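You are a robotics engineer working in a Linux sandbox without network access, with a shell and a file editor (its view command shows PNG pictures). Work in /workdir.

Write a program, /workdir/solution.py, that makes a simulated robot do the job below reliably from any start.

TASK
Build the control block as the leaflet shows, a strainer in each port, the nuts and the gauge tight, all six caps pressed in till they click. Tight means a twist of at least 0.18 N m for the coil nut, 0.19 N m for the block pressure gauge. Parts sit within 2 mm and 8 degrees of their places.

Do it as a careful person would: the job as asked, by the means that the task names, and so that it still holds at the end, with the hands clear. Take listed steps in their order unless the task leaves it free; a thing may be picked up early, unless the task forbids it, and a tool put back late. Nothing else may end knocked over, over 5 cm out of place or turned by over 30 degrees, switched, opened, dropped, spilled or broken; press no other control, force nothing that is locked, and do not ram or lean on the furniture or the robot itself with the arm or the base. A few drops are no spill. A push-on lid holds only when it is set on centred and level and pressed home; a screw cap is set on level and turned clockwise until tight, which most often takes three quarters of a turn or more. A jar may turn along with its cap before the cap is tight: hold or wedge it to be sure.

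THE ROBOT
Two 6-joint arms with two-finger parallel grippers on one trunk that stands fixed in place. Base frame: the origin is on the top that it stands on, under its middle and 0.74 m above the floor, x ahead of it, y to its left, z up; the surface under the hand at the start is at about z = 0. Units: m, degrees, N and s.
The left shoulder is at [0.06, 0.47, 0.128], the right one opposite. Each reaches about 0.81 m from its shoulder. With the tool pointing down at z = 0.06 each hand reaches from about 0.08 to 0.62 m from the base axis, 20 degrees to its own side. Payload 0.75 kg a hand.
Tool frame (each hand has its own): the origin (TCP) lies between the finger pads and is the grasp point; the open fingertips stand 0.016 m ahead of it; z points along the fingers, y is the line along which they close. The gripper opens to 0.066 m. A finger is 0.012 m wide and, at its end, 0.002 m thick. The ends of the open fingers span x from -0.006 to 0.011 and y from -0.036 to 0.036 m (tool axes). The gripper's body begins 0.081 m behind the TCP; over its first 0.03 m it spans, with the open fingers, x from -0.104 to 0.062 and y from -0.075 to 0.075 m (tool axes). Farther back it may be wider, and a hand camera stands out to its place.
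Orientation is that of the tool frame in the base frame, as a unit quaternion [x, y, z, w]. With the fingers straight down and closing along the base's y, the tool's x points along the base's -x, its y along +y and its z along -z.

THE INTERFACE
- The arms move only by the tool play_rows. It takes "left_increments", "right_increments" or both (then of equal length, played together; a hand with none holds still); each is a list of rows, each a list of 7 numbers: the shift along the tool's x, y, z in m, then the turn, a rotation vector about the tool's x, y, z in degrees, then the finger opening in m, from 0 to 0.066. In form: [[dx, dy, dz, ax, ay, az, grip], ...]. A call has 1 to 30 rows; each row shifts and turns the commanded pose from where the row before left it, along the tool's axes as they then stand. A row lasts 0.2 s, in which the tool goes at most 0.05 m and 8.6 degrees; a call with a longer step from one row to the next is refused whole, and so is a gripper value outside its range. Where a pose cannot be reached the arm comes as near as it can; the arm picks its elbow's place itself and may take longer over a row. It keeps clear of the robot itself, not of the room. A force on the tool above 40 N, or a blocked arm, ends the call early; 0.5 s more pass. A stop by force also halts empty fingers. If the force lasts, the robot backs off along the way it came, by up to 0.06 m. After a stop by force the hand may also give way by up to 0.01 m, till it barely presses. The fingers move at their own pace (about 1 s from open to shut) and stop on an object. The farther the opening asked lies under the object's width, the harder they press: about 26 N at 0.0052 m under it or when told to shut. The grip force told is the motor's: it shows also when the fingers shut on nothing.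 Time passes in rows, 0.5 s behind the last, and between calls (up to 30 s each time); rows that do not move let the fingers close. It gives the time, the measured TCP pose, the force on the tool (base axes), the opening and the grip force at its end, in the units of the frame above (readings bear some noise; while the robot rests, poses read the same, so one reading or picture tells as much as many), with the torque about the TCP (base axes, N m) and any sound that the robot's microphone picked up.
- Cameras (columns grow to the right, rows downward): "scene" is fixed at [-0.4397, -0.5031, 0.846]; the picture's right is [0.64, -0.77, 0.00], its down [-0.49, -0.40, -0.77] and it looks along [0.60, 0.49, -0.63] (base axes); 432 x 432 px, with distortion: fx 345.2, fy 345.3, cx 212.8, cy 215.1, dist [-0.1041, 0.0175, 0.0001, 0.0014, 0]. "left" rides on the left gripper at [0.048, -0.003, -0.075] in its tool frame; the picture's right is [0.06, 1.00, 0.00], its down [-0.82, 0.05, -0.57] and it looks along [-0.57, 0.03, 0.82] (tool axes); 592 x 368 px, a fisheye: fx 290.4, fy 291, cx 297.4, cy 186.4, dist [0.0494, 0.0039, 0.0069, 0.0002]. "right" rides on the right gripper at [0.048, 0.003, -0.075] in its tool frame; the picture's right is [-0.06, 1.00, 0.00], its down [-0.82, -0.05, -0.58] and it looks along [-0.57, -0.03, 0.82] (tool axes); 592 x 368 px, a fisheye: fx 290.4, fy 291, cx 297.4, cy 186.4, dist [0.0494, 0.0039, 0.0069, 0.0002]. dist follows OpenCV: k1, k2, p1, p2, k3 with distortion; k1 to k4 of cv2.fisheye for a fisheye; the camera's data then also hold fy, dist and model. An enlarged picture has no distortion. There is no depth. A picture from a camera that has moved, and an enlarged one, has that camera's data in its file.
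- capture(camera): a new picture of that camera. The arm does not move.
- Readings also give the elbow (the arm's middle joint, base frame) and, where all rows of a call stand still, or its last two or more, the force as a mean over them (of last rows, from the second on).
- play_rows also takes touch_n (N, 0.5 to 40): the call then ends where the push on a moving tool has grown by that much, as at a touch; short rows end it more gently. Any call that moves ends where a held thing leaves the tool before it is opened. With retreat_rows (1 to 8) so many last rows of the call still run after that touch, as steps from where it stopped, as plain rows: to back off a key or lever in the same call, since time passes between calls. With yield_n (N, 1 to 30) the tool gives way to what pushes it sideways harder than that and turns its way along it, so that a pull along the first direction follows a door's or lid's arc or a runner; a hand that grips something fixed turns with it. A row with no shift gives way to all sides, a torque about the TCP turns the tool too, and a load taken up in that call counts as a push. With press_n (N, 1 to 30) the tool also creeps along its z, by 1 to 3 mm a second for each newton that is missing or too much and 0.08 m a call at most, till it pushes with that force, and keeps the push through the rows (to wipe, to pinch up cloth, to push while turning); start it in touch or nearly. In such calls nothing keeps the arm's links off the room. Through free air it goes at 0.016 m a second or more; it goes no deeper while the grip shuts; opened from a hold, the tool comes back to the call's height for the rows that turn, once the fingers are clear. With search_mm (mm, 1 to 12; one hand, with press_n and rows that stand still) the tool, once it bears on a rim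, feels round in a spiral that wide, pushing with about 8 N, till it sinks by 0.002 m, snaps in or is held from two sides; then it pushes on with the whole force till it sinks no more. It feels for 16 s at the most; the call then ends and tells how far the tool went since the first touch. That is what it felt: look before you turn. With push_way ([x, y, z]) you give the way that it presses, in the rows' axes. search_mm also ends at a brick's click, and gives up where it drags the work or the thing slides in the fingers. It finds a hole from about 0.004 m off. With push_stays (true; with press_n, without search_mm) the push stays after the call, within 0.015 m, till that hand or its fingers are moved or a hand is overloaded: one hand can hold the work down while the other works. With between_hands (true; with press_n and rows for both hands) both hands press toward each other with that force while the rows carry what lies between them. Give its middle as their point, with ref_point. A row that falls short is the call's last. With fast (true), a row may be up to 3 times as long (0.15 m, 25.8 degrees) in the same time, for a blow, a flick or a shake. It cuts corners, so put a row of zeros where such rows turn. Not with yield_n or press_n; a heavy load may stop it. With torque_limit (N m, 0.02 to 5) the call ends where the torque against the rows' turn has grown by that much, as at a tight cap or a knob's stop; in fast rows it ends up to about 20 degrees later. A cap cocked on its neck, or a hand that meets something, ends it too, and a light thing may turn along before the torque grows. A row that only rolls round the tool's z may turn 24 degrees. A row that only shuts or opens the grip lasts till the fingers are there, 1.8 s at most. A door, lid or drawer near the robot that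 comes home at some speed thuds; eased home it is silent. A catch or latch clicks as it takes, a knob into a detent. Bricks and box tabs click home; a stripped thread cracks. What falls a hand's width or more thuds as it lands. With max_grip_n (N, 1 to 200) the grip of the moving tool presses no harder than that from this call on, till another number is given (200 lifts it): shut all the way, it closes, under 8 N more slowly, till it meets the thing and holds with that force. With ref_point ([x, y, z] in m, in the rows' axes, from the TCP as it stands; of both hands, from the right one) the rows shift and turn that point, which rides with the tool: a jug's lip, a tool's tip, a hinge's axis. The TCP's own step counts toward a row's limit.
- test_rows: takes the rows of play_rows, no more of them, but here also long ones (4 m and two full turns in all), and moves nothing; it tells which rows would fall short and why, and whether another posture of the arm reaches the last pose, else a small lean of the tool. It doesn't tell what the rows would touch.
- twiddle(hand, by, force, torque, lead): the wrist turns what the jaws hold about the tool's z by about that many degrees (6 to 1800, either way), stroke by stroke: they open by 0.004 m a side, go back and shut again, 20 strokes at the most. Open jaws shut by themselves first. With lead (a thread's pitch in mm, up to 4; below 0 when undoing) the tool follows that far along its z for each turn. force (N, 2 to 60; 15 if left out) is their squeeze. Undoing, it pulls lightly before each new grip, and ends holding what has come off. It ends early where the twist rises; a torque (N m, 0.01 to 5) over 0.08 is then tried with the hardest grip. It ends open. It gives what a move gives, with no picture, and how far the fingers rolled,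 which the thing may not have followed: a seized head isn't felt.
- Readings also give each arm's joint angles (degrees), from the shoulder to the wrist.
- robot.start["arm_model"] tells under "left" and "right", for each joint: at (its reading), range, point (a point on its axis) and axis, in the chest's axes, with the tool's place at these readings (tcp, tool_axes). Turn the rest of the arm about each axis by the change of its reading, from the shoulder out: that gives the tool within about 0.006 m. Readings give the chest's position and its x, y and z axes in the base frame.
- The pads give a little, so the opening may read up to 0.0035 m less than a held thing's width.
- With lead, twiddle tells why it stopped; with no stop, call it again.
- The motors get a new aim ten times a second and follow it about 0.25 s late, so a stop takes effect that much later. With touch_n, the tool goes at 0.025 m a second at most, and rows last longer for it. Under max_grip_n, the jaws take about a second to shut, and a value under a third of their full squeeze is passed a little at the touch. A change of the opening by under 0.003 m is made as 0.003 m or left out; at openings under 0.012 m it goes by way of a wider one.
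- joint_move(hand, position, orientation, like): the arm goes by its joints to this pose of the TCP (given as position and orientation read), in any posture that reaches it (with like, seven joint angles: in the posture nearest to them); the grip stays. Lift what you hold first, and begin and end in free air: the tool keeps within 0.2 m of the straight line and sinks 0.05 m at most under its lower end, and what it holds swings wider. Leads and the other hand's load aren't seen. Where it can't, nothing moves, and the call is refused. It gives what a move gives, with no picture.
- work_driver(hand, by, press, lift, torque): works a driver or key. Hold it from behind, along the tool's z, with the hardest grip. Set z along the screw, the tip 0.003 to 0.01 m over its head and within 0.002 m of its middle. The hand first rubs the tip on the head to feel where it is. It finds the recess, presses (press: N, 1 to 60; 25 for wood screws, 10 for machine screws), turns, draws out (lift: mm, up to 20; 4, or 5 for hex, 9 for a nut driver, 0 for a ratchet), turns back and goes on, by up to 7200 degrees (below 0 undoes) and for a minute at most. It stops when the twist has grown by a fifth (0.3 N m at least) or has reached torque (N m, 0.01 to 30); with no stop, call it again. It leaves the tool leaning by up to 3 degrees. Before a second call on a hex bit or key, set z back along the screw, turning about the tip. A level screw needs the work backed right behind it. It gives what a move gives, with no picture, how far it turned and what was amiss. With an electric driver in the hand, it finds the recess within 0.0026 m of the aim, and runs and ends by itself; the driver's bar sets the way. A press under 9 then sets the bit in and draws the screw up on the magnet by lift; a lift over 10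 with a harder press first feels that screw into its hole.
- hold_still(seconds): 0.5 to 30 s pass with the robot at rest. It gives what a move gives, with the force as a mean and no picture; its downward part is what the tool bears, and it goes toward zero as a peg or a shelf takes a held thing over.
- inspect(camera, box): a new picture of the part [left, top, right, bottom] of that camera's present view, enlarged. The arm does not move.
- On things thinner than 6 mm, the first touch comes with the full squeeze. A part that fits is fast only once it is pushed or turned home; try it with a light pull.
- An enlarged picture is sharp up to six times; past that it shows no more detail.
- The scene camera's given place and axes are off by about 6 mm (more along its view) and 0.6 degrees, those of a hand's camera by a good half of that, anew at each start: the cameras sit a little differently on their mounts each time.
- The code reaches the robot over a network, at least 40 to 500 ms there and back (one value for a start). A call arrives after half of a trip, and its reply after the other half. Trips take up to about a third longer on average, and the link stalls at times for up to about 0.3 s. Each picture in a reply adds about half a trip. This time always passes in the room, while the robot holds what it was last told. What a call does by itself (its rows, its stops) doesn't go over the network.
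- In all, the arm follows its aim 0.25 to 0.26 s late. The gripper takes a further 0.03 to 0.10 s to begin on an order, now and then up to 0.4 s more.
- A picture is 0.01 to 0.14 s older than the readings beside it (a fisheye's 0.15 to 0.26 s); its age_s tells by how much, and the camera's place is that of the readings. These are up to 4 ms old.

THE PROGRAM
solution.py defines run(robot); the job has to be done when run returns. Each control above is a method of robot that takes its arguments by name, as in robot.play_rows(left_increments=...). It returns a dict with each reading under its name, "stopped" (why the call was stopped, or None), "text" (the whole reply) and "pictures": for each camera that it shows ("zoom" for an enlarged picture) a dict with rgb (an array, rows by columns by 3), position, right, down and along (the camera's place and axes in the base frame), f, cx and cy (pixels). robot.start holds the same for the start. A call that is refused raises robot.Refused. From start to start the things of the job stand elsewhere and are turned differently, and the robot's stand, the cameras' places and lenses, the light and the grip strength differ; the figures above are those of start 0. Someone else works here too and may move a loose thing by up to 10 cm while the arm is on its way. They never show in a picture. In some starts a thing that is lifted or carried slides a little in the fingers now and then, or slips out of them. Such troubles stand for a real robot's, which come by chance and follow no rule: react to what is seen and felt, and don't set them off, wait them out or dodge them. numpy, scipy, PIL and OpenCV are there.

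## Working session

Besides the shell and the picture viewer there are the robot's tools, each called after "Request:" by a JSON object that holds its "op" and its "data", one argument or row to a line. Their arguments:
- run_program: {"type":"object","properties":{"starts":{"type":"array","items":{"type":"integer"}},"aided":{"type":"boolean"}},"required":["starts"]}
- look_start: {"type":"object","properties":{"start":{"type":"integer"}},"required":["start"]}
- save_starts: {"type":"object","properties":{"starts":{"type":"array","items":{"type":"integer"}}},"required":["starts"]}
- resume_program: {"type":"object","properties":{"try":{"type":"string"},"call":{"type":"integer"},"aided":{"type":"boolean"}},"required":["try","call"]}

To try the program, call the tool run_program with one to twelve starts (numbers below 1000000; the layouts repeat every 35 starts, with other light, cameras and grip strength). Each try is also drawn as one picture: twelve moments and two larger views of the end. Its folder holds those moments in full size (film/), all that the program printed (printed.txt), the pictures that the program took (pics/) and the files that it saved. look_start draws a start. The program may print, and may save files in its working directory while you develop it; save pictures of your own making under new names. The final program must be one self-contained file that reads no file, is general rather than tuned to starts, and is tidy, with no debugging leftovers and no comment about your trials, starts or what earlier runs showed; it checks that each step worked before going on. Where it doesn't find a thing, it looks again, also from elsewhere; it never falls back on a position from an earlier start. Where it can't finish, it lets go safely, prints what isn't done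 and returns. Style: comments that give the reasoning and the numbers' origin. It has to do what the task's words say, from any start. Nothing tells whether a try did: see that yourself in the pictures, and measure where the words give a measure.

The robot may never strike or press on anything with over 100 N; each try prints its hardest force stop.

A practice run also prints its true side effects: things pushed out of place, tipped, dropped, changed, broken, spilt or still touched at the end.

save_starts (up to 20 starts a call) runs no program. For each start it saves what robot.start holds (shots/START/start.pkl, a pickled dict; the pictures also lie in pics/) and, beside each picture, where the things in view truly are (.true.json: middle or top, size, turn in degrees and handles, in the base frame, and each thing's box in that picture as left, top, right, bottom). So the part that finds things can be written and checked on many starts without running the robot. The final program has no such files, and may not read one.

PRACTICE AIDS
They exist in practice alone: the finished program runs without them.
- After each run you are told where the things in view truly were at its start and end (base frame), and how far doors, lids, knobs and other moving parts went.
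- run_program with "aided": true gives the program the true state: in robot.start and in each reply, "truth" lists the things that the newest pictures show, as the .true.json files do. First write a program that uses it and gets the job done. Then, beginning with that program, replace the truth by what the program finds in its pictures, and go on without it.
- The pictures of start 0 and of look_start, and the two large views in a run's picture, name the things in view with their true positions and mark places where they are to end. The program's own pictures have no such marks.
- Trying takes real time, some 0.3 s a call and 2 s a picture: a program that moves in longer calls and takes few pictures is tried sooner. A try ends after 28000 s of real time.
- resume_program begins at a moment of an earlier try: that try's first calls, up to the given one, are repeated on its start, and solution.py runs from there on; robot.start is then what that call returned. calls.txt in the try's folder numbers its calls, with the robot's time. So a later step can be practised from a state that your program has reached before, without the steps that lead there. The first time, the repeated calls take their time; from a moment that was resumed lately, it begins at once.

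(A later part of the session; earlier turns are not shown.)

```bash
cd /workdir && cat dev/src/10_geom.py dev/src/20_vision.py
```

```text
import itertools

import cv2
import numpy as np
from scipy.ndimage import gaussian_filter1d
from scipy.optimize import least_squares
from scipy.spatial.transform import Rotation

MM = 0.001
DEG = np.pi / 180
EX, EY, EZ = np.eye(3)
norm = np.linalg.norm


class Setback(Exception):
    """A step did not go as planned; the caller looks again and retries."""


# ---------------------------------------------------------------- poses (4 x 4 matrices)

def rx(a):
    c, s = np.cos(a), np.sin(a)
    return np.array([[1, 0, 0], [0, c, -s], [0, s, c]])


def ry(a):
    c, s = np.cos(a), np.sin(a)
    return np.array([[c, 0, s], [0, 1, 0], [-s, 0, c]])


def rz(a):
    c, s = np.cos(a), np.sin(a)
    return np.array([[c, -s, 0], [s, c, 0], [0, 0, 1]])


def turn(rotvec):
    return cv2.Rodrigues(np.array(rotvec, float))[0]


def rotvec(R):
    return Rotation.from_matrix(R[:3, :3]).as_rotvec()


def pose(p=(0, 0, 0), R=np.eye(3)):
    T = np.eye(4)
    T[:3, :3], T[:3, 3] = R, p
    return T


def inv(T):
    return pose(-T[:3, 3] @ T[:3, :3], T[:3, :3].T)


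def apply(T, X):
    return np.asarray(X) @ T[:3, :3].T + T[:3, 3]


def nudge(x):
    """The pose made of a shift x[:3] and a rotation vector x[3:]."""
    return pose(x[:3], turn(x[3:]))


def offset(A, B):
    """Shift and rotation vector that lead from pose A to pose B, in A's axes."""
    D = inv(A) @ B
    return np.r_[D[:3, 3], rotvec(D)]


def moved(T, shift):
    return pose(T[:3, 3] + shift, T[:3, :3])


def unit(v):
    return np.asarray(v) / (norm(v, axis=-1, keepdims=True) + 1e-12)


def angle_between(a, b):
    return np.arccos(np.clip(unit(a) @ unit(b), -1, 1))


def swing(a, b):
    """The shortest rotation that takes direction a to direction b."""
    return turn(unit(np.cross(a, b)) * angle_between(a, b))


def heading(v):
    return np.arctan2(v[1], v[0])


def wrap(a):
    return (a + np.pi) % (2 * np.pi) - np.pi


def downward(yaw, lean=0.0):
    """Fingers down; the camera looks towards `yaw`, and `lean` tips the fingers that way too."""
    return rz(yaw) @ ry(np.pi - lean)


# ---------------------------------------------------------------- arm kinematics
# Link lengths and joint ranges are those of robot.start["arm_model"] (ranges less a margin).

SIDE = {"left": -1.0, "right": 1.0}
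UPPER_ARM, UPPER_ARM_BEND, FOREARM, HAND = 0.30592, 11.248 * DEG, 0.29986, 0.19972
JOINT_LOW = np.array([-170, -100, 21, -110, 12, -171]) * DEG
JOINT_HIGH = np.array([170, 68, 174, 110, 123, 171]) * DEG


def shoulder(hand):
    return np.array([0.06, -0.47 * SIDE[hand], 0.128])


def links(hand, q):
    """Elbow, wrist and tool pose for the joint angles q."""
    waist = rz(q[0])
    elbow = shoulder(hand) + (waist @ ry(q[1] + UPPER_ARM_BEND))[:, 2] * UPPER_ARM
    fore = waist @ ry(q[1] + q[2])
    wrist = elbow + fore[:, 2] * FOREARM
    R = fore @ rz(q[3]) @ ry(q[4]) @ rz(q[5])
    return elbow, wrist, pose(wrist + R[:, 2] * HAND, R)


def forward(hand, q):
    return links(hand, q)[2]


def inverse(hand, T):
    """Joint angles (elbow up) for a tool pose; a stretched arm if it is out of reach."""
    w = T[:3, 3] - T[:3, 2] * HAND - shoulder(hand)
    bend = np.arccos(np.clip((w @ w - UPPER_ARM ** 2 - FOREARM ** 2) / (2 * UPPER_ARM * FOREARM), -1, 1))
    lift = np.arctan2(norm(w[:2]), w[2]) - np.arctan2(FOREARM * np.sin(bend), UPPER_ARM + FOREARM * np.cos(bend))
    M = (rz(heading(w)) @ ry(lift + bend)).T @ T[:3, :3]
    return np.array([heading(w), lift - UPPER_ARM_BEND, bend + UPPER_ARM_BEND, heading(M[:, 2]),
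                     np.arccos(np.clip(M[2, 2], -1, 1)), np.arctan2(M[2, 1], -M[2, 0])])
# ---------------------------------------------------------------- fitting outlines to pictures

BRIGHT, WARM, COLOUR = 0, 1, 2


class View:
    """An enlarged (pinhole) picture of a hand camera with the readings that belong to it."""

    def __init__(self, picture, arm):
        self.arm, self.q, self.width = arm, arm.q.copy(), arm.width
        self.f, self.centre = picture["f"], np.array([picture["cx"], picture["cy"]])
        u, _, vt = np.linalg.svd(np.stack([picture["right"], picture["down"], picture["along"]], 1))
        self.told = inv(arm.reading) @ pose(picture["position"], u @ vt)
        self.rgb = cv2.GaussianBlur(picture["rgb"].astype(np.float32), (0, 0), 0.6)
        self.size = self.rgb.shape[0]
        self.channels = np.dstack([self.rgb.mean(2), self.rgb[..., 0] - self.rgb[..., 2], self.rgb.mean(2)])
        self.hidden = self.finger_mask()

    @property
    def in_tool(self):
        return self.arm.mount @ self.told

    @property
    def camera(self):
        return forward(self.arm.hand, self.q + self.arm.offsets) @ self.in_tool

    def pixels(self, Y):
        return Y[..., :2] / Y[..., 2:] * self.f + self.centre

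    def on_level(self, uv, z):
        """Where the ray through a pixel meets the level z, and its depth there."""
        camera = self.camera
        ray = camera[:3, :3] @ np.r_[(np.asarray(uv) - self.centre) / self.f, 1]
        depth = (z - camera[2, 3]) / min(ray[2], -1e-6)
        return camera[:3, 3] + depth * ray, depth

    def finger_mask(self):
        mask = np.zeros((self.size, self.size), np.uint8)
        grow = self.arm.mount_doubt
        for side in (-1, 1):
            corners = [(x * (half + grow), side * (self.width / 2 + y), z)
                       for z, half, inner, outer in ((0.016 + grow, 0.005, 0.0, 0.003), (-0.045, 0.027, 0.006, 0.027))
                       for x in (-1, 1) for y in (inner - grow, outer + grow)]
            Y = apply(inv(self.in_tool), corners)
            Y[:, 2] = np.maximum(Y[:, 2], 0.004)
            cv2.fillConvexPoly(mask, cv2.convexHull(self.pixels(Y).astype(np.int32)), 1)
        return mask


class Outline:
    """Points on a thing's edges with their tangent, outward side, picture channel and polarity."""

    def __init__(self):
        self.pieces = []

    def add(self, points, along, outward, channel, sign):
        count = len(points)
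        self.pieces.append((points, np.broadcast_to(along, (count, 3)), np.broadcast_to(outward, (count, 3)),
                            np.full(count, channel), np.full(count, sign)))

    def circle(self, centre, radius, count, channel=BRIGHT, sign=0, slope=0.0):
        a = (np.arange(count) + 0.5) * 2 * np.pi / count
        out = np.stack([np.cos(a), np.sin(a), 0 * a], 1)
        self.add(np.asarray(centre) + radius * out, np.cross(EZ, out),
                 out * np.cos(slope) + EZ * np.sin(slope), channel, sign)

    def line(self, a, b, outward, count, channel=BRIGHT, sign=0):
        a, b = np.array(a, float), np.array(b, float)
        self.add(a + (np.arange(count)[:, None] + 0.5) / count * (b - a), unit(b - a), outward, channel, sign)

    def flanks(self, eye, foot, radius, height, count, channel=BRIGHT, sign=0):
        """The two lines where an upright cylinder's side turns away from the eye."""
        d = (eye - foot)[:2]
        if norm(d) > radius * 1.05:
            for side in (-1, 1):
                out = rz(heading(d) + side * np.arccos(radius / norm(d)))[:, 0]
                self.line(foot + out * radius, foot + out * radius + EZ * height, out, count, channel, sign)

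    def arrays(self):
        return [np.concatenate(column) for column in zip(*self.pieces)]


def behind_box(eye, X, low, high):
    d = X - eye
    d = np.where(np.abs(d) < 1e-9, 1e-9, d)
    t0, t1 = (np.array(low) - eye) / d, (np.array(high) - eye) / d
    return np.maximum(np.minimum(t0, t1).max(1), 0) < np.minimum(np.maximum(t0, t1).min(1), 1)


def behind_cylinder(eye, X, centre, radius, z0, z1):
    d = X - eye
    dz = np.where(np.abs(d[:, 2]) < 1e-9, 1e-9, d[:, 2])
    ta, tb = (z0 - eye[2]) / dz, (z1 - eye[2]) / dz
    first, last = np.maximum(np.minimum(ta, tb), 0), np.minimum(np.maximum(ta, tb), 1)
    e = eye[:2] - np.array(centre[:2])
    t = np.clip(-(d[:, :2] @ e) / ((d[:, :2] ** 2).sum(1) + 1e-12), first, last)
    return (first < last) & (norm(e + t[:, None] * d[:, :2], axis=1) < radius)


def edge_candidates(view, uv, normal, channel, sign, reach):
    """Offsets (px) and strengths of the three best edges across each outline point."""
    s = np.arange(-reach - 3, reach + 3.01, 0.5, dtype=np.float32)
    sideways = normal[:, ::-1] * [-1, 1]
    profile = 0
    for k in (-1.5, 0, 1.5):
        at = (uv[:, None] + s[:, None] * normal[:, None] + k * sideways[:, None]).astype(np.float32)
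        profile = profile + cv2.remap(view.channels, at, None, cv2.INTER_LINEAR, borderMode=cv2.BORDER_REPLICATE) / 3
    profile = np.take_along_axis(profile, channel[:, None, None], 2)[..., 0]
    drop = -2 * gaussian_filter1d(profile, 1.4, axis=1, order=1)
    drop = np.where(sign[:, None] == 0, np.abs(drop), drop * sign[:, None])
    a, b, c = drop[:, 5:-7], drop[:, 6:-6], drop[:, 7:-5]
    peak = np.where((b > a) & (b >= c) & (b > 2.0), b, 0)
    best = np.argsort(-peak, 1)[:, :3]
    a, b, c, peak = (np.take_along_axis(m, best, 1) for m in (a, b, c, peak))
    return s[6:-6][best] + 0.25 * (a - c) / np.minimum(a - 2 * b + c, -1e-6) * (peak > 0), peak


def visible_outline(view, outline, T):
    X, along, outward, channel, sign = outline(inv(T)[:3, 3])
    ahead = apply(T, X)[:, 2] > 0.02
    X, along, outward, channel, sign = (a[ahead] for a in (X, along, outward, channel, sign))
    uv = view.pixels(apply(T, X))
    normal = unit(view.pixels(apply(T, X + 1e-4 * along)) - uv)[:, ::-1] * [1, -1]
    normal *= np.sign(((view.pixels(apply(T, X + 1e-4 * outward)) - uv) * normal).sum(1))[:, None]
    at = np.clip(uv, 0, view.size - 1).astype(int)
    seen = (uv > 5).all(1) & (uv < view.size - 6).all(1) & (view.hidden[at[:, 1], at[:, 0]] == 0)
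    return X[seen], uv[seen], normal[seen], channel[seen], sign[seen]


class Fit:
    """Moves a model until its outline lies on the picture's edges.

    placing(x) is the model's pose in the camera's frame and `spread` the doubt in each number of
    x. The search across the outline narrows through `reaches` (px). `share` is the part of the
    outline that ends within a pixel of an edge, `information` the weight of the result.
    """

    def __init__(self, view, outline, placing, spread, reaches, slack=1.0):
        spread = np.asarray(spread, float)
        self.x, self.count, self.share, self.score = np.zeros(len(spread)), 0, 0.0, 0.0
        for reach in reaches:
            self.T = placing(self.x)
            X, uv, normal, channel, sign = visible_outline(view, outline, self.T)
            if len(X) < 8:
                return
            found, strength = edge_candidates(view, uv, normal, channel, sign, reach)
            J = np.array([((view.pixels(apply(placing(self.x + d), X)) - uv) * normal).sum(1) / 1e-5
                          for d in np.eye(len(spread)) * 1e-5]).T
            trust = strength / (strength + 8) * np.sqrt(strength / (strength.max(1, keepdims=True) + 1e-6))
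            step = np.zeros(len(spread))
            for sigma in np.geomspace(reach / 1.5, max(reach / 5, 0.45 * slack), 6):
                w = trust * np.exp(-0.5 * ((found - (J @ step)[:, None]) / sigma) ** 2)
                w /= (w.sum(1, keepdims=True) + 0.1) * 4 * sigma ** 2
                self.information = J.T @ (J * w.sum(1)[:, None])
                step = np.linalg.solve(self.information + np.diag(spread ** -2),
                                       J.T @ (w * found).sum(1) - self.x / spread ** 2)
            self.x = self.x + step
        self.T = placing(self.x)
        gap = np.where(strength > 3, np.abs(found - (J @ step)[:, None]), 99).min(1) / slack
        self.count, self.share = int((gap < 1).sum()), float((gap < 1).mean())
        self.score = float(np.exp(-gap ** 2).mean())


# ---------------------------------------------------------------- the block
# Measured in hand-camera pictures; origin under the body's middle, x from the ports to the rail.

BLOCK_TOP, STEM_TOP = 0.056, 0.127
PORTS = [np.array([-0.036, -0.0024 + 0.065 * k, BLOCK_TOP]) for k in (1, 0, -1)]
STEMS = [np.array([0.0252, 0.0302 + 0.065 * k, BLOCK_TOP]) for k in (1, 0, -1)]
GAUGE_HOLE = np.array([0.025, -0.102, BLOCK_TOP])
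HOLES = np.array(PORTS + [GAUGE_HOLE])


def block_outline(eye):
    edges, chamfer = Outline(), 1.1 * MM
    for port in PORTS:
        edges.circle(port, 0.0072, 24, BRIGHT, -1)
    edges.circle(GAUGE_HOLE, 0.00645, 24, BRIGHT, -1)
    for stem in STEMS:
        edges.circle((*stem[:2], STEM_TOP), 0.00645, 16, BRIGHT, 1)
        edges.flanks(eye, stem + EZ * 0.012, 0.0065, 0.039, 8)
    for axis, side in itertools.product((0, 1), (-1, 1)):
        out, along, count = side * np.eye(3)[axis], np.eye(3)[1 - axis], (50, 20)[axis]
        half, length = (0.055, 0.135)[axis], (0.129, 0.049)[axis]
        beyond = (eye @ out - half) / (eye[2] - BLOCK_TOP)
        middle = (out * (half - chamfer) + EZ * BLOCK_TOP if beyond < -1
                  else out * half + EZ * (BLOCK_TOP - chamfer if beyond < 0 else 0.012))
        edges.line(middle - along * length, middle + along * length, out, count, WARM, 1)
        half, length = (0.0649, 0.1598)[axis], (0.156, 0.061)[axis]
        middle = out * half + EZ * (0.012 if eye @ out < half else 0)
        edges.line(middle - along * length, middle + along * length, out, count, BRIGHT, -1)
    for x, y in itertools.product((-0.054, 0.054), (-0.149, 0.149)):
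        edges.circle((x, y, 0.012), 0.0075, 12, BRIGHT, 1)
    if eye[0] < 0.036:
        edges.line((0.0461, -0.059, BLOCK_TOP), (0.0461, 0.1247, BLOCK_TOP), -EX, 30, BRIGHT, -1)
    columns = edges.arrays()
    X = columns[0] + unit(eye - columns[0]) * 0.003
    hidden = (behind_box(eye, X, (-0.0535, -0.1335, 0), (0.0535, 0.1335, BLOCK_TOP - 0.0002))
              | behind_box(eye, X, (0.0464, -0.06, 0), (0.05, 0.126, 0.079)))
    for stem in STEMS:
        hidden |= behind_cylinder(eye, X, stem, 0.0062, 0, STEM_TOP - 0.0003)
        hidden |= behind_cylinder(eye, X, stem, 0.015, 0, BLOCK_TOP + 0.007)
    return [column[~hidden] for column in columns]


def fit_block(view, guess, shift, tilt, reaches):
    """Fits the block, starting from its pose `guess` in the camera's frame."""
    pivot = pose((0, 0, 0.15))
    rest = inv(pivot) @ guess
    fit = Fit(view, block_outline, lambda x: pivot @ nudge(x) @ rest, [shift] * 3 + [tilt] * 3, reaches)
    fit.pivot = pivot
    return fit


def search_block(view):
    """Finds the block without a prior: any two dark ellipses may be two of its four holes."""
    bright = view.channels[..., BRIGHT]
    dark = bright < 0.45 * cv2.morphologyEx(bright, cv2.MORPH_CLOSE, np.ones((61, 61), np.uint8))
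    holes = []
    for contour in cv2.findContours(dark.astype(np.uint8), cv2.RETR_LIST, cv2.CHAIN_APPROX_NONE)[0]:
        if len(contour) >= 16:
            uv, (short, long), _ = cv2.fitEllipse(contour)
            place, depth = view.on_level(uv, BLOCK_TOP)
            if (short > 4 and abs(cv2.contourArea(contour) / (np.pi * short * long / 4) - 1) < 0.06
                    and 0.008 < np.sqrt(short * long) * depth / view.f < 0.02):
                holes.append(place)
    guesses = []
    for (a, b), (m, n) in itertools.product(itertools.combinations(holes, 2), itertools.permutations(HOLES, 2)):
        yaw = wrap(heading(b - a) - heading(n - m))
        if abs(norm(a - b) / norm(m - n) - 1) < 0.12 and abs(yaw) < 40 * DEG:  # the ports face the robot
            T = pose((a + b) / 2 - rz(yaw) @ (m + n) / 2, rz(yaw))
            gaps = norm(apply(T, HOLES)[:, None] - holes, axis=2).min(1)
            guesses.append((np.minimum(gaps, 0.02).sum(), T))
    best = None
    for _, T in sorted(guesses, key=lambda guess: guess[0])[:12]:
        fit = fit_block(view, inv(view.camera) @ T, 0.02, 0.06, (14, 10, 6, 3, 2))
        if best is None or fit.count > best.count:
            best = fit
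        if best.share > 0.8 and best.count > 120:
            break
    return best if best is not None and best.share > 0.65 and best.count > 100 else None


class Calibration:
    """Explains all sightings of the block by its place, joint offsets and camera mount errors.

    The task tells that the hand lies 2 to 6 degrees from its reading and that a camera is some
    millimetres and tenths of a degree off its mount; these are the priors.
    """
    ARM_SPREAD = np.r_[np.array([1, 1, 1.5, 3, 3, 3]) * DEG, [3.5 * MM] * 3, [0.35 * DEG] * 3]
    NOISE = np.diag(np.r_[[0.15 * MM] * 3, [0.04 * DEG] * 3] ** 2)

    def __init__(self, arms):
        self.arms, self.sightings, self.block = arms, [], None
        self.x = np.zeros(4 + 12 * len(arms))

    def add(self, view, fit):
        doubt = np.linalg.inv(fit.information + np.eye(6)) + self.NOISE
        self.sightings.append((self.arms.index(view.arm), view.q, view.told @ fit.pivot,
                               inv(fit.T) @ fit.pivot, np.linalg.cholesky(np.linalg.inv(doubt)).T))
        if self.block is None:
            block = view.camera @ fit.T
            self.x[:4] = *block[:2, 3], 0, heading(block[:, 0])
        self.solve()
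        errors = norm(self.misfit(self.x)[-6 * len(self.sightings):].reshape(-1, 6), axis=1)
        if errors.max() > 12:
            del self.sightings[errors.argmax()]
            self.solve()

    def solve(self):
        for _ in range(3):
            misfit = self.misfit(self.x)
            J = np.array([self.misfit(self.x + d) - misfit for d in np.eye(len(self.x)) * 1e-6]).T / 1e-6
            step = np.linalg.lstsq(J, -misfit, rcond=None)[0]
            self.x = self.x + step
            if np.abs(step).max() < 0.005:
                break
        self.doubt = np.linalg.pinv(J.T @ J)
        self.block = pose(self.x[:3], rz(self.x[3]))
        for arm, x in zip(self.arms, self.x[4:].reshape(-1, 12)):
            arm.offsets, arm.mount = x[:6], self.mount(x)

    @staticmethod
    def mount(x):
        lens = pose((0.048, 0, -0.075))
        return lens @ nudge(x[6:]) @ inv(lens)

    def misfit(self, x):
        block, errors = pose(x[:3], rz(x[3])), x[4:].reshape(-1, 12)
        mounts = [self.mount(e) for e in errors]
        rows = [(errors / self.ARM_SPREAD).ravel(), [x[2] / (0.5 * MM)]]
        for k, q, told, seen, weight in self.sightings:
            D = inv(block @ seen) @ forward(self.arms[k].hand, q + errors[k, :6]) @ mounts[k] @ told
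            rows.append(weight @ np.r_[D[:3, 3], cv2.Rodrigues(D[:3, :3])[0].ravel()])
        return np.concatenate(rows)
```

```bash
cd /workdir && cat dev/src/25_parts.py dev/src/30_arm.py dev/src/40_room.py
```

```text
# ---------------------------------------------------------------- the parts
# Sizes (mm) were measured in close hand-camera pictures. A part's frame has its origin in the
# middle of its foot and z along its axis, the way up in which it is fitted.

RAY_STEPS = np.r_[0.5, 1, 1.7, 2.5, np.arange(3.5, 14, 1.5), np.arange(15, 66, 3)] * MM


class Shape:
    polarity = 1

    def outline(self, eye):
        """The edges seen from `eye`; those against the background use the part's colour."""
        X, along, outward, channel, sign = self.edges(eye).arrays()
        ray = unit(eye - X)
        sunk = np.where(self.inside(X), 4 * MM, 0)[:, None, None]  # the gauge's hub lies under its rim
        seen = ~self.inside(X[:, None] + (RAY_STEPS[:, None] + sunk) * ray[:, None]).any(1)
        X, along, outward, channel, sign, ray = (a[seen] for a in (X, along, outward, channel, sign, ray))
        aside = unit(np.cross(ray, along))
        aside *= np.sign((aside * outward).sum(1))[:, None] * 0.25 * MM
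        rim = ~self.inside((X + aside)[:, None] - RAY_STEPS[:, None] * ray[:, None]).any(1) & (channel == BRIGHT)
        rim &= sign == 0
        return X, along, outward, np.where(rim, COLOUR, channel), np.where(rim, self.polarity, sign)


class Turned(Shape):
    """A round part, given by its (radius, height) profile and the (radius, height, polarity) of other circles."""

    def __init__(self, profile, circles=(), polarity=1):
        self.polarity = polarity
        self.profile = np.array(profile) * MM
        self.circles = [(r * MM, z * MM, sign) for r, z, sign in circles]
        self.radius, self.height = self.profile.max(0)
        r, z = self.profile.T
        self.levels = z + np.arange(len(z)) * 1e-7
        ring = np.array([rz(a)[:, 0] for a in np.arange(24) * 15 * DEG])
        self.lumps = [np.r_[ring * r[i] + EZ * z[i], ring * r[i + 1] + EZ * z[i + 1]]
                      for i in range(len(z) - 1) if z[i + 1] > z[i]]
        self.low, self.high = np.array([-self.radius, -self.radius, 0]), np.array([self.radius, self.radius, self.height])

    def inside(self, X):
        radius = np.interp(X[..., 2], self.levels, self.profile[:, 0])
        return (norm(X[..., :2], axis=-1) < radius - 1e-4) & (np.abs(X[..., 2] - self.height / 2) < self.height / 2 - 5e-5)

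    def edges(self, eye):
        edges = Outline()
        chain = np.r_[[(0, 0)], self.profile, [(0, self.height)]]
        steps = unit(np.diff(chain, axis=0))
        for (r, z), before, after in zip(self.profile, steps, steps[1:]):
            if before[0] * after[1] > before[1] * after[0]:  # hollow corners show no clear edge
                edges.circle((0, 0, z), r, int(20 + 1.5 * r / MM), slope=heading((before + after)[::-1] * [1, -1]))
        for (r0, z0), (r1, z1) in zip(self.profile, self.profile[1:]):
            if r0 == r1 and z1 - z0 > 3 * MM:
                edges.flanks(eye, EZ * z0, r0, z1 - z0, int((z1 - z0) / (1.5 * MM)))
        for r, z, sign in self.circles:
            edges.circle((0, 0, z), r, int(10 + 2.5 * r / MM), BRIGHT, sign)
        return edges


class CoilShape(Shape):
    """The coil: a body round the bore and a terminal block on its -x side."""
    # middle x, half length, half width, corner radius, bottom, top
    BLOCKS = np.array([(0, 20, 18, 4.5, 0, 44), (-31, 12, 11.5, 2.5, 0, 28)]) * MM
    SOCKET = np.array([-31.5, 0, 28]) * MM
    BEVEL = 0.6 * MM

    def __init__(self):
        self.radius, self.height = 0.018, 0.044
        self.lumps = [np.array([(x + a * (length - c), b * (width - d), z) for a in (-1, 1) for b in (-1, 1)
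                                for c, d in ((0, r / 2), (r / 2, 0)) for z in (z0, z1)])
                      for x, length, width, r, z0, z1 in self.BLOCKS]
        self.low, self.high = np.array([-0.043, -0.018, 0]), np.array([0.020, 0.018, 0.044])

    def inside(self, X):
        found = False
        for x, length, width, r, z0, z1 in self.BLOCKS:
            d = norm(np.maximum(np.abs(X[..., :2] - (x, 0)) - (length - r, width - r), 0), axis=-1) - r
            e = np.abs(X[..., 2] - (z0 + z1) / 2) - (z1 - z0) / 2
            found = found | ((d < -1e-4) & (e < -1e-4) & (d + e < -self.BEVEL - 1e-4))
        return found

    def edges(self, eye):
        edges = Outline()
        for x, length, width, r, z0, z1 in self.BLOCKS:
            for out, along, half, span in ((EX, EY, length, width), (EY, EX, width, length)):
                for side, (z, up), (a, b) in itertools.product((-1, 1), ((z0, -1), (z1, 1)), ((1, 0), (0, 1))):
                    middle = EX * x + side * out * (half - a * self.BEVEL) + EZ * (z - up * b * self.BEVEL)
                    edges.line(middle - along * (span - r), middle + along * (span - r),
                               side * out * (1 + b) + EZ * up * (1 + a), int(span / (2 * MM)))
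            for a, b in itertools.product((-1, 1), (-1, 1)):
                edges.flanks(eye, np.array([x + a * (length - r), b * (width - r), z0 + MM]), r, z1 - z0 - 2 * MM, 10)
        for z in (0, self.height):
            edges.circle((0, 0, z), 0.0069, 30, BRIGHT, -1)
        edges.circle(self.SOCKET, 0.0073, 30, BRIGHT, 1)
        return edges


SHAPES = {
    "strainer": Turned([(6.3, 0), (6.9, 0.6), (6.9, 21.4), (6.3, 22)], [(4.9, 22, 0), (4.9, 0, 0)]),
    "port cap": Turned([(5.8, 0), (7, 1.2), (7, 8), (13, 8), (13, 10.5), (10, 10.5), (10, 23), (9, 24)]),
    "gauge": Turned([(5.5, 0), (6.3, 0.8), (6.3, 15.7), (8, 15.7), (8, 27.1), (24.5, 27.1), (24.5, 49.6), (22.5, 51.6)]),
    "spacer": Turned([(13.6, 0), (14, 0.4), (14, 8.6), (13.6, 9)], [(7.7, 9, 0), (7.7, 0, 0)]),
    "coil": CoilShape(),
    "nut": Turned([(12.6, 0), (13.2, 0.6), (13.2, 13.4), (12.6, 14)], [(6.8, 14, 0), (6.8, 0, 0)]),
    "terminal cap": Turned([(5.8, 0), (7, 1.2), (7, 8), (9.5, 8), (9.5, 22.6), (8.1, 24)]),
}
# Weights of red, green and blue that set each part off from the blue table and the grey block.
TINTS = {"strainer": (1, 0, -1), "port cap": (1, -1, 0), "gauge": (1, 0, -0.5), "spacer": (-0.7, 1.4, -0.7),
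         "coil": (-0.33, -0.33, -0.33), "nut": (1, 0, -1), "terminal cap": (0.4, 0.4, -0.8)}


def fit_part(view, kind, placing, spread, reaches):
    view.channels[..., COLOUR] = view.rgb @ np.float32(TINTS[kind])
    return Fit(view, SHAPES[kind].outline, placing, spread, reaches, slack=1.5)
# ---------------------------------------------------------------- one arm

OPEN = 0.066
WIDE_VIEW, BLOCK_VIEW, CLOSE_VIEW = (96, 0, 496, 368), (126, 0, 466, 300), (186, 40, 406, 260)


class Arm:
    """Moves one arm to true poses. `reading` and `aim` are in the robot's own, uncorrected terms."""

    # Friction makes each joint stop short of its aim: by this much going down and going up.
    LAG = np.array([[-0.3, -1.6, -0.7, -0.1, -0.15, -0.3], [0.3, -0.2, 0.0, 0.1, 0.15, 0.3]]) * DEG
    FINE = np.array([0.05, 0.1, 0.1, 0.1, 0.15, 0.4]) * DEG

    def __init__(self, robot, hand):
        self.lag = self.LAG.copy()
        self.robot, self.hand = robot, hand
        self.offsets, self.mount, self.mount_doubt = np.zeros(6), np.eye(4), 5 * MM
        self.read(robot.start)
        self.aim, self.grip = self.reading, OPEN

    def read(self, reply):
        def get(name):
            return reply[f"{self.hand}_{name}"]
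        self.reply = reply
        self.reading = pose(get("position"), Rotation.from_quat(get("orientation")).as_matrix())
        self.q = inverse(self.hand, self.reading)
        self.width = get("gripper_width")
        self.torque = np.array(get("wrist_torque"))
        self.force = np.array(reply.get(f"{self.hand}_mean force", get("wrist_force")))

    @property
    def tool(self):
        return forward(self.hand, self.q + self.offsets)

    def joints_for(self, T):
        return inverse(self.hand, T) - self.offsets

    def reaches(self, T):
        true = inverse(self.hand, T)
        return (true[2] > JOINT_LOW[2] - 2 * DEG
                and (true - self.offsets > JOINT_LOW).all() and (true - self.offsets < JOINT_HIGH).all())

    def play(self, aims, grip=None, **options):
        """Plays rows through the given aims; returns why the robot stopped early, if it did."""
        self.grip = self.grip if grip is None else float(np.clip(grip, 0, OPEN))
        for first in range(0, len(aims), 30):
            rows = []
            for aim in aims[first:first + 30]:
                step = offset(self.aim, aim)
                rows.append([*map(float, step[:3]), *map(float, step[3:] / DEG), self.grip])
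                self.aim = aim
            self.read(self.robot.play_rows(**{f"{self.hand}_increments": rows}, **options))
            if self.reply["stopped"]:
                self.aim = self.reading
                return self.reply["stopped"]
        return None

    def sync(self):
        """Makes the robot's commanded pose known again, after calls that changed it by feel."""
        self.aim = forward(self.hand, self.lagged(self.q, 0))
        self.read(self.robot.joint_move(hand=self.hand, position=self.aim[:3, 3].tolist(),
                                        orientation=Rotation.from_matrix(self.aim[:3, :3]).as_quat().tolist(),
                                        like=self.reply[f"{self.hand}_joint angles"]))

    def steps(self, waypoints, stride=0.035):
        """Aims along straight joint-space legs, each within a row's limits, easing in and out."""
        path = np.array([inverse(self.hand, self.aim), *waypoints])
        fine = np.concatenate([np.linspace(a, b, 12)[:-1] for a, b in zip(path, path[1:])] + [path[-1:]])
        tools = [forward(self.hand, q) for q in fine]
        cost = [offset(a, b) for a, b in zip(tools, tools[1:])]
        cost = np.r_[0, np.cumsum([max(norm(c[:3]) / stride, norm(c[3:]) / (7 * DEG)) + 1e-9 for c in cost])]
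        marks = np.linspace(0, cost[-1], int(np.ceil(cost[-1])) + 1)
        if len(marks) > 2:
            marks = np.sort(np.r_[marks, marks[1] / 3, marks[-1] - marks[1] / 3])
        return [forward(self.hand, [np.interp(m, cost, column) for column in fine.T]) for m in marks[1:]]

    def look(self, box):
        reply = self.robot.inspect(camera=self.hand, box=list(box))
        return View(reply["pictures"]["zoom"], self)

    def lagged(self, target, way):
        """The joint aim that brings the joints to `target` when they come from the side `way`."""
        return target + self.lag.mean(0) + (self.lag[1] - self.lag[0]) / 2 * way

    def follow(self, waypoints, grip=None, stride=0.035):
        """Goes through true joint waypoints."""
        path = [self.q] + [q - self.offsets for q in waypoints]
        aims = [self.lagged(b, np.clip((b - a) / DEG, -1, 1)) for a, b in zip(path, path[1:])]
        aims = self.steps(aims, stride)
        return self.play(aims + aims[-1:], grip)

    def glide(self, T, step=0.012):
        """Moves the tool along a straight line to T, learning how far each joint stops short."""
        start, target = self.tool, self.joints_for(T)
        count = int(np.ceil(norm(T[:3, 3] - start[:3, 3]) / step + 1e-9))
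        way = np.clip((target - self.q) / self.FINE, -1, 1)
        line = [self.joints_for(start @ nudge(offset(start, T) * k / count)) for k in range(1, count + 1)]
        aims = self.steps([self.lagged(q, way) for q in line], step * 1.01)
        stopped = self.play(aims + aims[-1:])
        if not stopped:
            self.learn(np.where(np.abs(way) == 1, way, 0), target)
        return stopped

    def learn(self, way, target):
        short = np.clip(target - self.q, -0.6 * DEG, 0.6 * DEG)
        self.lag += 0.8 * short * np.array([way < 0, way > 0])
        self.lag = np.clip(self.lag, self.LAG - 1.5 * DEG, self.LAG + 1.5 * DEG)
        crossed = np.maximum(self.lag[0] - self.lag[1], 0) / 2
        self.lag += [-crossed, crossed]

    def settle(self, T, tolerance=0.6 * MM, rise=1.5 * MM, point=(0, 0, 0), tries=8):
        """Corrects by the readings until the tool's `point` is where the pose T would put it.

        The wrist joints jump by some 0.4 degrees when they break loose, so they only serve the
        orientation, and the three smoother joints of the arm make up the position.
        """
        for _ in range(tries):
            now = self.tool
            miss, twist = apply(T, point) - apply(now, point), offset(now, T)[3:]
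            if norm(miss[:2]) < tolerance and abs(miss[2]) < rise and norm(twist) < 1.2 * DEG:
                break
            if norm(twist) >= 1.2 * DEG or norm(miss) > 0.012:
                step = self.joints_for(T) - self.q
            else:
                J = np.array([apply(forward(self.hand, self.q + self.offsets + d), point) - apply(now, point)
                              for d in np.eye(6)[:3] * 1e-4]).T / 1e-4
                weight = np.array([1, 1, min(1, tolerance / rise)])
                step = np.zeros(6)
                for joints in ([0], [2], [1], [0, 2], [0, 1], [1, 2], [0, 1, 2]):
                    A = J[:, joints] * weight[:, None]
                    step[:] = 0
                    step[joints] = np.linalg.solve(A.T @ A + 1e-4 * np.eye(len(joints)), A.T @ (miss * weight))
                    if norm((miss - J @ step[:3]) * weight) < 0.5 * tolerance:
                        break
            way, target = np.sign(step), self.q + step
            held = inverse(self.hand, self.aim)
            self.play(self.steps([np.where(way == 0, held, self.lagged(target, way))]) * 2)
            self.learn(way, target)
        return apply(T, point) - apply(self.tool, point)

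    def feel(self, rows=None, way=None, **options):
        """A call in which the robot steers by force; `way` is the push in the base frame."""
        if way is not None:
            options["push_way"] = (way @ self.aim[:3, :3]).tolist()
        rows = [[0, 0, 0, 0, 0, 0, self.grip]] * 2 if rows is None else rows
        self.read(self.robot.play_rows(**{f"{self.hand}_increments": rows}, **options))
        self.aim = self.reading
        return self.reply
# ---------------------------------------------------------------- keeping clear of things

class Solid:
    """A box, or a cylinder about its own z if it is round."""

    def __init__(self, T, low, high, round=False):
        low, high = np.array(low, float), np.array(high, float)
        self.half, self.round = (high - low) / 2, round
        self.middle = apply(T, (low + high) / 2)
        self.axes, self.span = T[:3, :3], norm(self.half)

    def distance(self, X):
        Y = np.abs((X - self.middle) @ self.axes)
        d = np.stack([norm(Y[:, :2], axis=1), Y[:, 2]], 1) - self.half[1:] if self.round else Y - self.half
        return norm(np.maximum(d, 0), axis=1) + np.minimum(d.max(1), 0)


def post(T, foot, radius, height):
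    return Solid(T, np.array(foot) - (radius, radius, 0), np.array(foot) + (radius, radius, height), round=True)


def block_solids(T):
    solids = [Solid(T, (-0.055, -0.135, 0), (0.055, 0.135, BLOCK_TOP)),
              Solid(T, (-0.065, -0.160, 0), (0.065, 0.160, 0.012)),
              Solid(T, (0.046, -0.060, 0), (0.052, 0.126, 0.080))]
    solids += [post(T, (x, y, 0), 0.0075, 0.020) for x in (-0.054, 0.054) for y in (-0.149, 0.149)]
    solids += [post(T, stem, radius, height) for stem in STEMS for radius, height in ((0.0065, 0.071), (0.014, 0.007))]
    return solids


def robot_solids():
    """The camera pole and the two arm bases."""
    here = np.eye(4)
    return [post(here, (0, 0, 0), 0.033, 1.0), post(here, (0, 0, 0), 0.05, 0.085)] + [
        post(here, (*shoulder(hand)[:2], 0), radius, height)
        for hand in SIDE for radius, height in ((0.11, 0.03), (0.075, 0.16))]


def hand_balls(width):
    """Balls (x, y, z, radius) in the tool frame that cover the fingers, body and cameras."""
    balls = []
    for z in (0.0145, 0.011, 0.006, 0.0, -0.007, -0.015, -0.024, -0.034, -0.046, -0.060, -0.074):
        half = np.interp(z, (-0.075, -0.045, 0.016), (0.022, 0.027, 0.0055))
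        inner, outer = np.interp(z, (-0.055, 0.016), (0.007, 0)), np.interp(z, (-0.04, 0.016), (0.026, 0.003))
        radius = (outer - inner) / 2
        for x in np.linspace(radius - half, half - radius, 3):
            balls += [(x, side * (width / 2 + inner + radius), z, radius * 1.1) for side in (-1, 1)]
    balls += [(x, y, -0.093, 0.018) for x in (-0.012, 0.012) for y in np.linspace(-0.066, 0.066, 7)]
    balls += [(x, y, z, 0.02) for x, z in ((-0.098, -0.110), (-0.075, -0.112), (-0.100, -0.130), (-0.05, -0.125))
              for y in (-0.01, 0.01)]
    balls += [(0.05, 0, -0.08, 0.019), (0.045, 0, -0.105, 0.02)] + [(0, 0, z, 0.045) for z in (-0.13, -0.165, -0.2)]
    return np.array(balls)


def arm_balls(hand, q, balls):
    """The hand's balls and the forearm's in the base frame."""
    elbow, wrist, tool = links(hand, q)
    forearm = np.c_[np.linspace(wrist, elbow, 7), np.full(7, 0.04)]
    return np.r_[np.c_[apply(tool, balls[:, :3]), balls[:, 3]], forearm]


def clearance(balls, solids, table=True):
    """The smallest gap between the balls and the solids or the table, told up to 4 cm."""
    gap = min(0.04, (balls[:, 2] - balls[:, 3]).min()) if table else 0.04
    for solid in solids:
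        near = balls[norm(balls[:, :3] - solid.middle, axis=1) - balls[:, 3] < solid.span + gap]
        if len(near):
            gap = min(gap, (solid.distance(near[:, :3]) - near[:, 3]).min())
    return gap


def within_reach(arm, T):
    """T, with the fingers leaned away from the shoulder as little as makes it reachable."""
    across = unit(np.cross(T[:3, 3] - shoulder(arm.hand), EZ))
    for lean in np.arange(0, 60, 3) * DEG:
        leaned = pose(T[:3, 3], turn(across * lean) @ T[:3, :3])
        true = inverse(arm.hand, leaned)
        if true[2] > JOINT_LOW[2] + 6 * DEG and true[4] < JOINT_HIGH[4] - 4 * DEG:
            return leaned
    return T


def plan_route(arm, goal, solids, balls):
    """True joint waypoints from here to the pose `goal`, over the lowest level that is free.

    The arm trails its aim by up to about 15 mm, so that is the margin once the ends are left.
    """
    hand, start = arm.hand, arm.tool
    ends = arm.q + arm.offsets, inverse(hand, goal)
    snug = [clearance(arm_balls(hand, q, balls), solids) - 2 * MM for q in ends]

    def raised(T, q, level):
        up = inverse(hand, within_reach(arm, moved(T, EZ * max(0, level - T[2, 3]))))
        up[5] = np.clip(q[5] + wrap(up[5] - q[5]), JOINT_LOW[5], JOINT_HIGH[5])
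        return up

    def free(path):
        for a, b in zip(path, path[1:]):
            for q in np.linspace(a, b, 2 + int((np.abs(b - a) @ [0.6, 0.6, 0.45, 0.2, 0.25, 0.12]) / 0.012)):
                away = [np.abs(q - end) @ [0.6, 0.4, 0.3, 0.1, 0.1, 0.05] for end in ends]
                margin = min(0.018, *(gap + 0.15 * max(0, d - 0.02) for gap, d in zip(snug, away)))
                if clearance(arm_balls(hand, q, balls), solids) < margin:
                    return False
        return True

    if free(ends):
        return [ends[1]]
    levels = (0.07, 0.10, 0.13, 0.17, 0.21, 0.25, 0.30)
    for detour, level in itertools.product((False, True), levels):
        path = [ends[0], raised(start, ends[0], level), raised(goal, ends[1], level), ends[1]]
        if detour:
            # Roll the wrist in the open, ahead of the arm's own base, away from the pole and leaflet.
            aside = inverse(hand, pose((0.25, -0.2 * SIDE[hand], level), downward(0)))
            path[2:2] = [np.r_[aside[:5], path[1][5]], np.r_[aside[:5], path[2][5]]]
        if free(path):
            return path[1:]
    raise Setback("no free way for the arm")
```

```bash
cd /workdir && cat dev/x.py dev/build.py; cat solution.py; ls runs shots/0 shots/0/* | head -60
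```

```text
# helpers for experiments only
import sys; sys.path.insert(0,'/workdir/dev')
from lib import *; import lib, pickle, time, json
np.set_printoptions(precision=2,suppress=True,linewidth=200)
class Stub:
    def __init__(s,a): s.hand=a.hand; s.offsets=a.offsets.copy(); s.mount=a.mount.copy(); s.mount_doubt=a.mount_doubt; s.reading=a.reading; s.q=a.q; s.width=a.width
SHOTS=[]
def shot(a,box,tag=''):
    pic=a.robot.inspect(camera=a.hand,box=list(box))['pictures']['zoom']; SHOTS.append((pic,Stub(a),tag)); return View(pic,a)
def save(name='shots.pkl',**k): pickle.dump(dict(shots=SHOTS,**k),open(name,'wb'))
def load(run,name='shots.pkl'):
    d=pickle.load(open(f'/workdir/runs/{run}/{name}','rb')); d['views']=[]
    for pic,st,tag in d['shots']:
        if 'arms' in d: st.offsets,st.mount=d['arms'][st.hand]
        v=View(pic,st); v.tag=tag; v.raw=pic['rgb']; d['views'].append(v)
    return d
def mosaic(ims,cols=4,size=370,name='/workdir/tmp/a.png',labels=None):
    out=[]
    for i,im in enumerate(ims):
        im=cv2.resize(np.ascontiguousarray(im[...,::-1]).astype(np.uint8),(size,size),interpolation=cv2.INTER_AREA if im.shape[0]>size else cv2.INTER_CUBIC); cv2.putText(im,str(labels[i] if labels else i),(5,18),0,.55,(255,0,255),2); out.append(im)
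    while len(out)%cols: out.append(out[0]*0)
    cv2.imwrite(name,np.vstack([np.hstack(out[i:i+cols]) for i in range(0,len(out),cols)]))
def draw(im,uv,c=(255,0,255),k=1):
    for u in np.atleast_2d(uv):
        if np.abs(u).max()<5000: cv2.circle(im,tuple(int(round(x*16)) for x in ((u+.5)*k-.5)),16,c,-1,cv2.LINE_AA,4)
def nominal(h):
    s=-SIDE[h]; j=json.load(open(f'/workdir/shots/2/pics/000_{h}.json')); d=pickle.load(open('/workdir/shots/2/start.pkl','rb'))
    return inv(pose(d[h+'_position'],Rotation.from_quat(d[h+'_orientation']).as_matrix()))@pose(j['position'],np.stack([j['right'],j['down'],j['along']],1))
def from_file(path,h,width=.066,cal=None):
    j=json.load(open(path+'.json')); j['rgb']=cv2.imread(path+'.png')[...,::-1].copy()
    class A: pass
    a=A(); a.hand=h; a.offsets,a.mount=cal or (np.zeros(6),np.eye(4)); a.mount_doubt=.005; a.width=width
    a.reading=pose(j['position'],np.stack([j['right'],j['down'],j['along']],1))@inv(nominal(h)); a.q=inverse(h,a.reading); v=View(j,a); v.raw=j['rgb']; return v
import os,traceback
def aimed(point,yaw,lean,d,ang=18):
    R=downward(yaw*DEG,lean*DEG); return pose(np.array(point)-R@[.048-d*np.sin(ang*DEG),0,-.075+d*np.cos(ang*DEG)],R)
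KEEP=[]
class X:
    def __init__(s,robot):
        s.robot=robot; s.start=int(os.getcwd().split('start')[-1]); s.L,s.R=s.arms=[Arm(robot,h) for h in ('left','right')]; s.cal=cal=Calibration(s.arms)
        for a in s.arms:
            if not KEEP: a.sync()
        s.solids=robot_solids()+[Solid(np.eye(4),(.485,-.3,0),(.6,.3,.3))]; s.extra=[]
        f=f'/workdir/tmp/cal_{s.start}.pkl'
        if os.path.exists(f):
            cal.x,cal.sightings,cal.block,A=pickle.load(open(f,'rb')); s.solids+=block_solids(cal.block)
            for a,(o,m) in zip(s.arms,A): a.offsets,a.mount=o,m; KEEP or s.park(a)
        else:
            s.park(s.R)
            for a in s.arms:
                k=-SIDE[a.hand]
                if cal.block is None:
                    s.go(a,within_reach(a,aimed((.32,.05*k,.056),-60*k,0,.28))); v=shot(a,BLOCK_VIEW,'c'); cal.add(v,search_block(v)); s.solids+=block_solids(cal.block)
                for y,yaw,lean,d in ((.03,-60,0,.27),(.05,0,0,.22),(.06,80,0,.22),(.07,30,25,.22),(.08,-60,-25,.22),(0,-60,25,.25),(.06,-150,20,.23),(.06,-200,0,.21),(.04,-90,0,.19)):
                    try: s.go(a,within_reach(a,aimed(apply(cal.block,(0,y*k,.056)),yaw*k,lean,d)))
                    except Setback as e: continue
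                    v=shot(a,BLOCK_VIEW,'c'); f2=search_block(v) or fit_block(v,inv(v.camera)@cal.block,.005,.02,(14,10,6,3,2)); cal.add(v,f2)
                s.park(a)
            pickle.dump((cal.x,cal.sightings,cal.block,[(a.offsets,a.mount) for a in s.arms]),open(f,'wb'))
            print(cal.x[:4]*1000,[(x[:6]/DEG,x[6:9]*1000) for x in cal.x[4:].reshape(-1,12)]); print(np.sqrt(np.diag(cal.doubt))*1000)
        for a in s.arms: a.mount_doubt=.0015
    def go(s,a,T,grip=None,extra=None):
        r=a.follow(plan_route(a,T,s.solids+(s.extra if extra is None else extra),hand_balls(a.grip if grip is None else grip)),grip)
        if r: print('STOP',r)
    def park(s,a): s.go(a,pose((.3,-.47*SIDE[a.hand],.3),downward(0)))
    def save(s,**k): save(arms={a.hand:(a.offsets,a.mount) for a in s.arms},block=s.cal.block,**k)
def guarded(body):
    def run(robot):
        t0=time.time(); x=X(robot); x.log=[]
        try: body(x)
        except Exception: print(traceback.format_exc()[-700:])
        x.save(log=x.log); print('real %.0f'%(time.time()-t0))
    return run
def rect(v,O,u,w,half,size=400,step=5):
    t=(np.arange(size)+.5-size/2)/size*2*half*MM; P=np.array(O)+t[None,:,None]*u-t[:,None,None]*w
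    uv=v.pixels(apply(inv(v.camera),P.reshape(-1,3))).reshape(size,size,2).astype(np.float32)
    im=cv2.remap(v.raw,uv,None,cv2.INTER_CUBIC); im=(255*(im/255.)**.7).astype(np.uint8); g=im.copy()
    for k in range(-int(half/step),int(half/step)+1):
        p=int(round(size/2+k*step*size/2/half-.5)); c=(255,0,255) if k==0 else (255,255,255) if k%2==0 else (0,0,0)
        cv2.line(g,(p,0),(p,size),c,1); cv2.line(g,(0,p),(size,p),c,1)
    return cv2.addWeighted(im,.7,g,.3,0)
def overlay(v,outline,T,pad=1.25,size=400,crop=True):
    X,uv,n,ch,sg=visible_outline(v,outline,T)
    if len(uv)==0 or not crop: c=np.array([296,296.]); h=296
    else: c=(uv.min(0)+uv.max(0))/2; h=(uv.max(0)-uv.min(0)).max()/2*pad
    k=size/2/h; M=np.array([[k,0,size/2-k*c[0]],[0,k,size/2-k*c[1]]]); im=cv2.warpAffine(v.raw,M,(size,size),flags=cv2.INTER_CUBIC)
    im=(255*(im/255.)**.8).astype(np.uint8)
    for u,cc in zip(uv,ch): draw(im,M@np.r_[u,1],(255,0,255) if cc==COLOUR else (0,255,255) )
    return im
def extra(r):
    keep=[l for l in r['text'].split('\n') if not l.startswith(('left_','right_','chest','time_s','left joints','right joints'))]
    return ' | '.join(keep)[:400]
TIP={'strainer':.014,'port cap':.013,'gauge':.037,'spacer':.002,'coil':.026,'nut':.003,'terminal cap':.013}
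def inhand(a,kind,H,box=CLOSE_VIEW,tag=''):
    v=shot(a,box,'h '+kind+tag); C=inv(v.in_tool)
    f=fit_part(v,kind,lambda x:C@nudge(x)@H,[.002,.001,.002,.015,.04,.02 if kind=='coil' else .02],(24,14,8,4,3)); H2=v.in_tool@f.T; SHOTS[-1]=(*SHOTS[-1][:2],('h',kind,f.T))
    print('  inhand %d %.2f'%(f.count,f.share),f.x*[1e3,1e3,1e3,57,57,57],'w %.1f'%(a.width*1e3)); return H2,v
def xpick(x,a,kind,T,yaw,**grip):
    w=min(OPEN,2*SHAPES[kind].radius+.018)
    G=lambda T:pose(T[:3,3]+EZ*(TIP[kind]+.016),downward(yaw if kind!='coil' else heading(T[:,0])+yaw))
    x.go(a,moved(G(T),EZ*.045),w); v=shot(a,CLOSE_VIEW); C=inv(v.camera)
    f=fit_part(v,kind,lambda x:C@pose(T[:3,3]+x[:3],rz(x[3])@T[:3,:3]),[.005,.005,.0015,.05],(50,30,16,8,4,3)); T=v.camera@f.T; SHOTS[-1]=(*SHOTS[-1][:2],('t',kind,f.T))
    print(kind,'seen %d %.2f'%(f.count,f.share),f.x*[1e3,1e3,1e3,57]); n=x.robot_calls()
    a.glide(moved(G(T),EZ*.018)); m=a.settle(moved(G(T),EZ*.018),.001,.003); a.glide(moved(G(T),EZ*.001)); m1=(G(T)-a.tool)[:3,3]; m2=a.settle(G(T),.001,.0012); print('  down',m*1e3,m1*1e3,m2*1e3,'calls',x.robot_calls()-n)
    H=inv(a.tool)@T; a.play([a.aim],0,**grip); print('  shut w %.1f F %.1f'%(a.width*1e3,a.reply[a.hand+'_gripper_force']),extra(a.reply)); a.glide(moved(a.tool,EZ*.04))
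    return inhand(a,kind,H)[0]
def xhover(x,a,kind,H,S,yaw,gap=.005):
    """S: part pose at the mouth"""
    def tool(H):
        if kind=='coil': return S@inv(H)
        R=downward(yaw); R=swing(R@H[:3,2],EZ)@R; return pose(S[:3,3]-R@H[:3,3],R)
    x.go(a,moved(tool(H),EZ*.03),extra=[]); H,v=inhand(a,kind,H,BLOCK_VIEW if 0 else CLOSE_VIEW)
    n=x.robot_calls(); T=moved(tool(H),EZ*gap); a.glide(T); m0=apply(T,H[:3,3])-apply(a.tool,H[:3,3]); m=a.settle(T,.0005,.002,H[:3,3]); print('  hover',m0*1e3,m*1e3,'tilt %.1f'%(angle_between((a.tool@H)[:3,2],EZ)/DEG),'calls',x.robot_calls()-n)
    return H
def where(a,H,S,tag):
    P=a.tool@H; print('  %s at'%tag,(P[:3,3]-S[:3,3])*1e3,'tilt %.1f t %.1f'%(angle_between(P[:3,2],EZ)/DEG,a.reply['time_s']),'F',a.force.round(0),'w %.1f'%(a.width*1e3),extra(a.reply))
def xleave(x,a,kind,up=.04):
    a.play([a.aim],min(OPEN,2*SHAPES[kind].radius+.008)); a.glide(moved(a.tool,EZ*up)); a.sync(); shot(a,CLOSE_VIEW,'left '+kind)
X.robot_calls=lambda s:len(open('calls.txt').readlines()) if os.path.exists('calls.txt') else COUNT[0]
COUNT=[0]
_read=Arm.read
def _r(self,reply): COUNT[0]+=1; _read(self,reply)
Arm.read=_r
def show(run,sel=None,cols=5,size=320):
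    d=load(run); ims=[]; lab=[]
    for i,v in enumerate(d['views']):
        if v.tag=='c' or (sel is not None and i not in sel): continue
        if isinstance(v.tag,tuple): ims.append(overlay(v,SHAPES[v.tag[1]].outline,v.tag[2],1.6)); lab.append('%d %s %s'%(i,*v.tag[:2]))
        else: ims.append(v.raw); lab.append('%d %s'%(i,v.tag))
    mosaic(ims,cols,size,labels=lab)
def free_yaw(x,a,p,w,extra=[],pref=None):
    best=[]
    for yaw in np.arange(-180,180,15)*DEG:
        T=pose(p,downward(yaw))
        if a.reaches(T):
            q=inverse(a.hand,T); c=clearance(arm_balls(a.hand,q,hand_balls(w)),x.solids+extra,False); best.append((min(c,.012)-abs(q[5])*.001,yaw,c))
    b=max(best); print('  yaw %.0f clear %.1f'%(b[1]/DEG,b[2]*1e3)); return b[1]
import glob,sys
src=sorted(glob.glob('/workdir/dev/src/*.py'))
txt='\n\n'.join(open(f).read().rstrip('\n')+'\n' for f in src)
open('/workdir/dev/lib.py','w').write(txt)
if len(sys.argv)>1: open('/workdir/solution.py','w').write(txt)
import sys; sys.path.insert(0,'/workdir/dev')
from x import *
KEEP.append(1)
@guarded
def run(x):
    L,R=x.arms; B=x.cal.block; a=L; S=B@pose((*STEMS[0][:2],STEM_TOP)); a.grip=0; a.sync()
    def st(tag): print(tag,'%.0f/%.0f'%(a.q[5]/DEG,inverse(a.hand,a.aim)[5]/DEG),((a.tool[:3,3]-S[:3,3]-EZ*.019)*1e3).round(1),'Tz %.2f w %.1f'%(a.torque[2],a.width*1e3),extra(a.reply)[:130])
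    def roll(by,step,**k):
        n=int(np.ceil(abs(by)/step)); rows=[[0,0,0,0,0,by/n,a.grip]]*n
        a.read(x.robot.play_rows(left_increments=rows,**k)); a.aim=a.reading if a.reply['stopped'] else a.aim@pose(R=rz(by*DEG)); return a.reply['stopped']
    for stroke in range(3):
        stop=roll(165-a.q[5]/DEG,15,torque_limit=.1); st('turn')
        if stop: break
        a.play([a.aim],.036); roll(-165-a.q[5]/DEG,22); st('back'); a.play([a.aim],0)
    a.sync(); a.play([a.aim],.036); roll(-100-a.q[5]/DEG,22); a.play([a.aim],0); st('regrip')
    out=[]
    for i in range(22):
        roll(2 if i<12 else 5,5); out.append('%.1f:%.2f%s'%(a.q[5]/DEG,a.torque[2],extra(a.reply)[:40]))
    print(' '.join(out)); st('end')
    xleave(x,a,'nut')
shots/0/start.pkl

runs:
002_start2
003_start2
004_start2
005_start2
006_start2
007_start4
007_start7
007_start9
008_start7
009_start2
010_start2
011_start2
012_start2
013_start2
014_start2
015_start2
016_start2

shots/0:
pics
start.pkl

shots/0/pics:
000_left.json
000_left.png
000_left.true.json
000_right.json
000_right.png
000_right.true.json
000_scene.json
000_scene.png
000_scene.true.json
```

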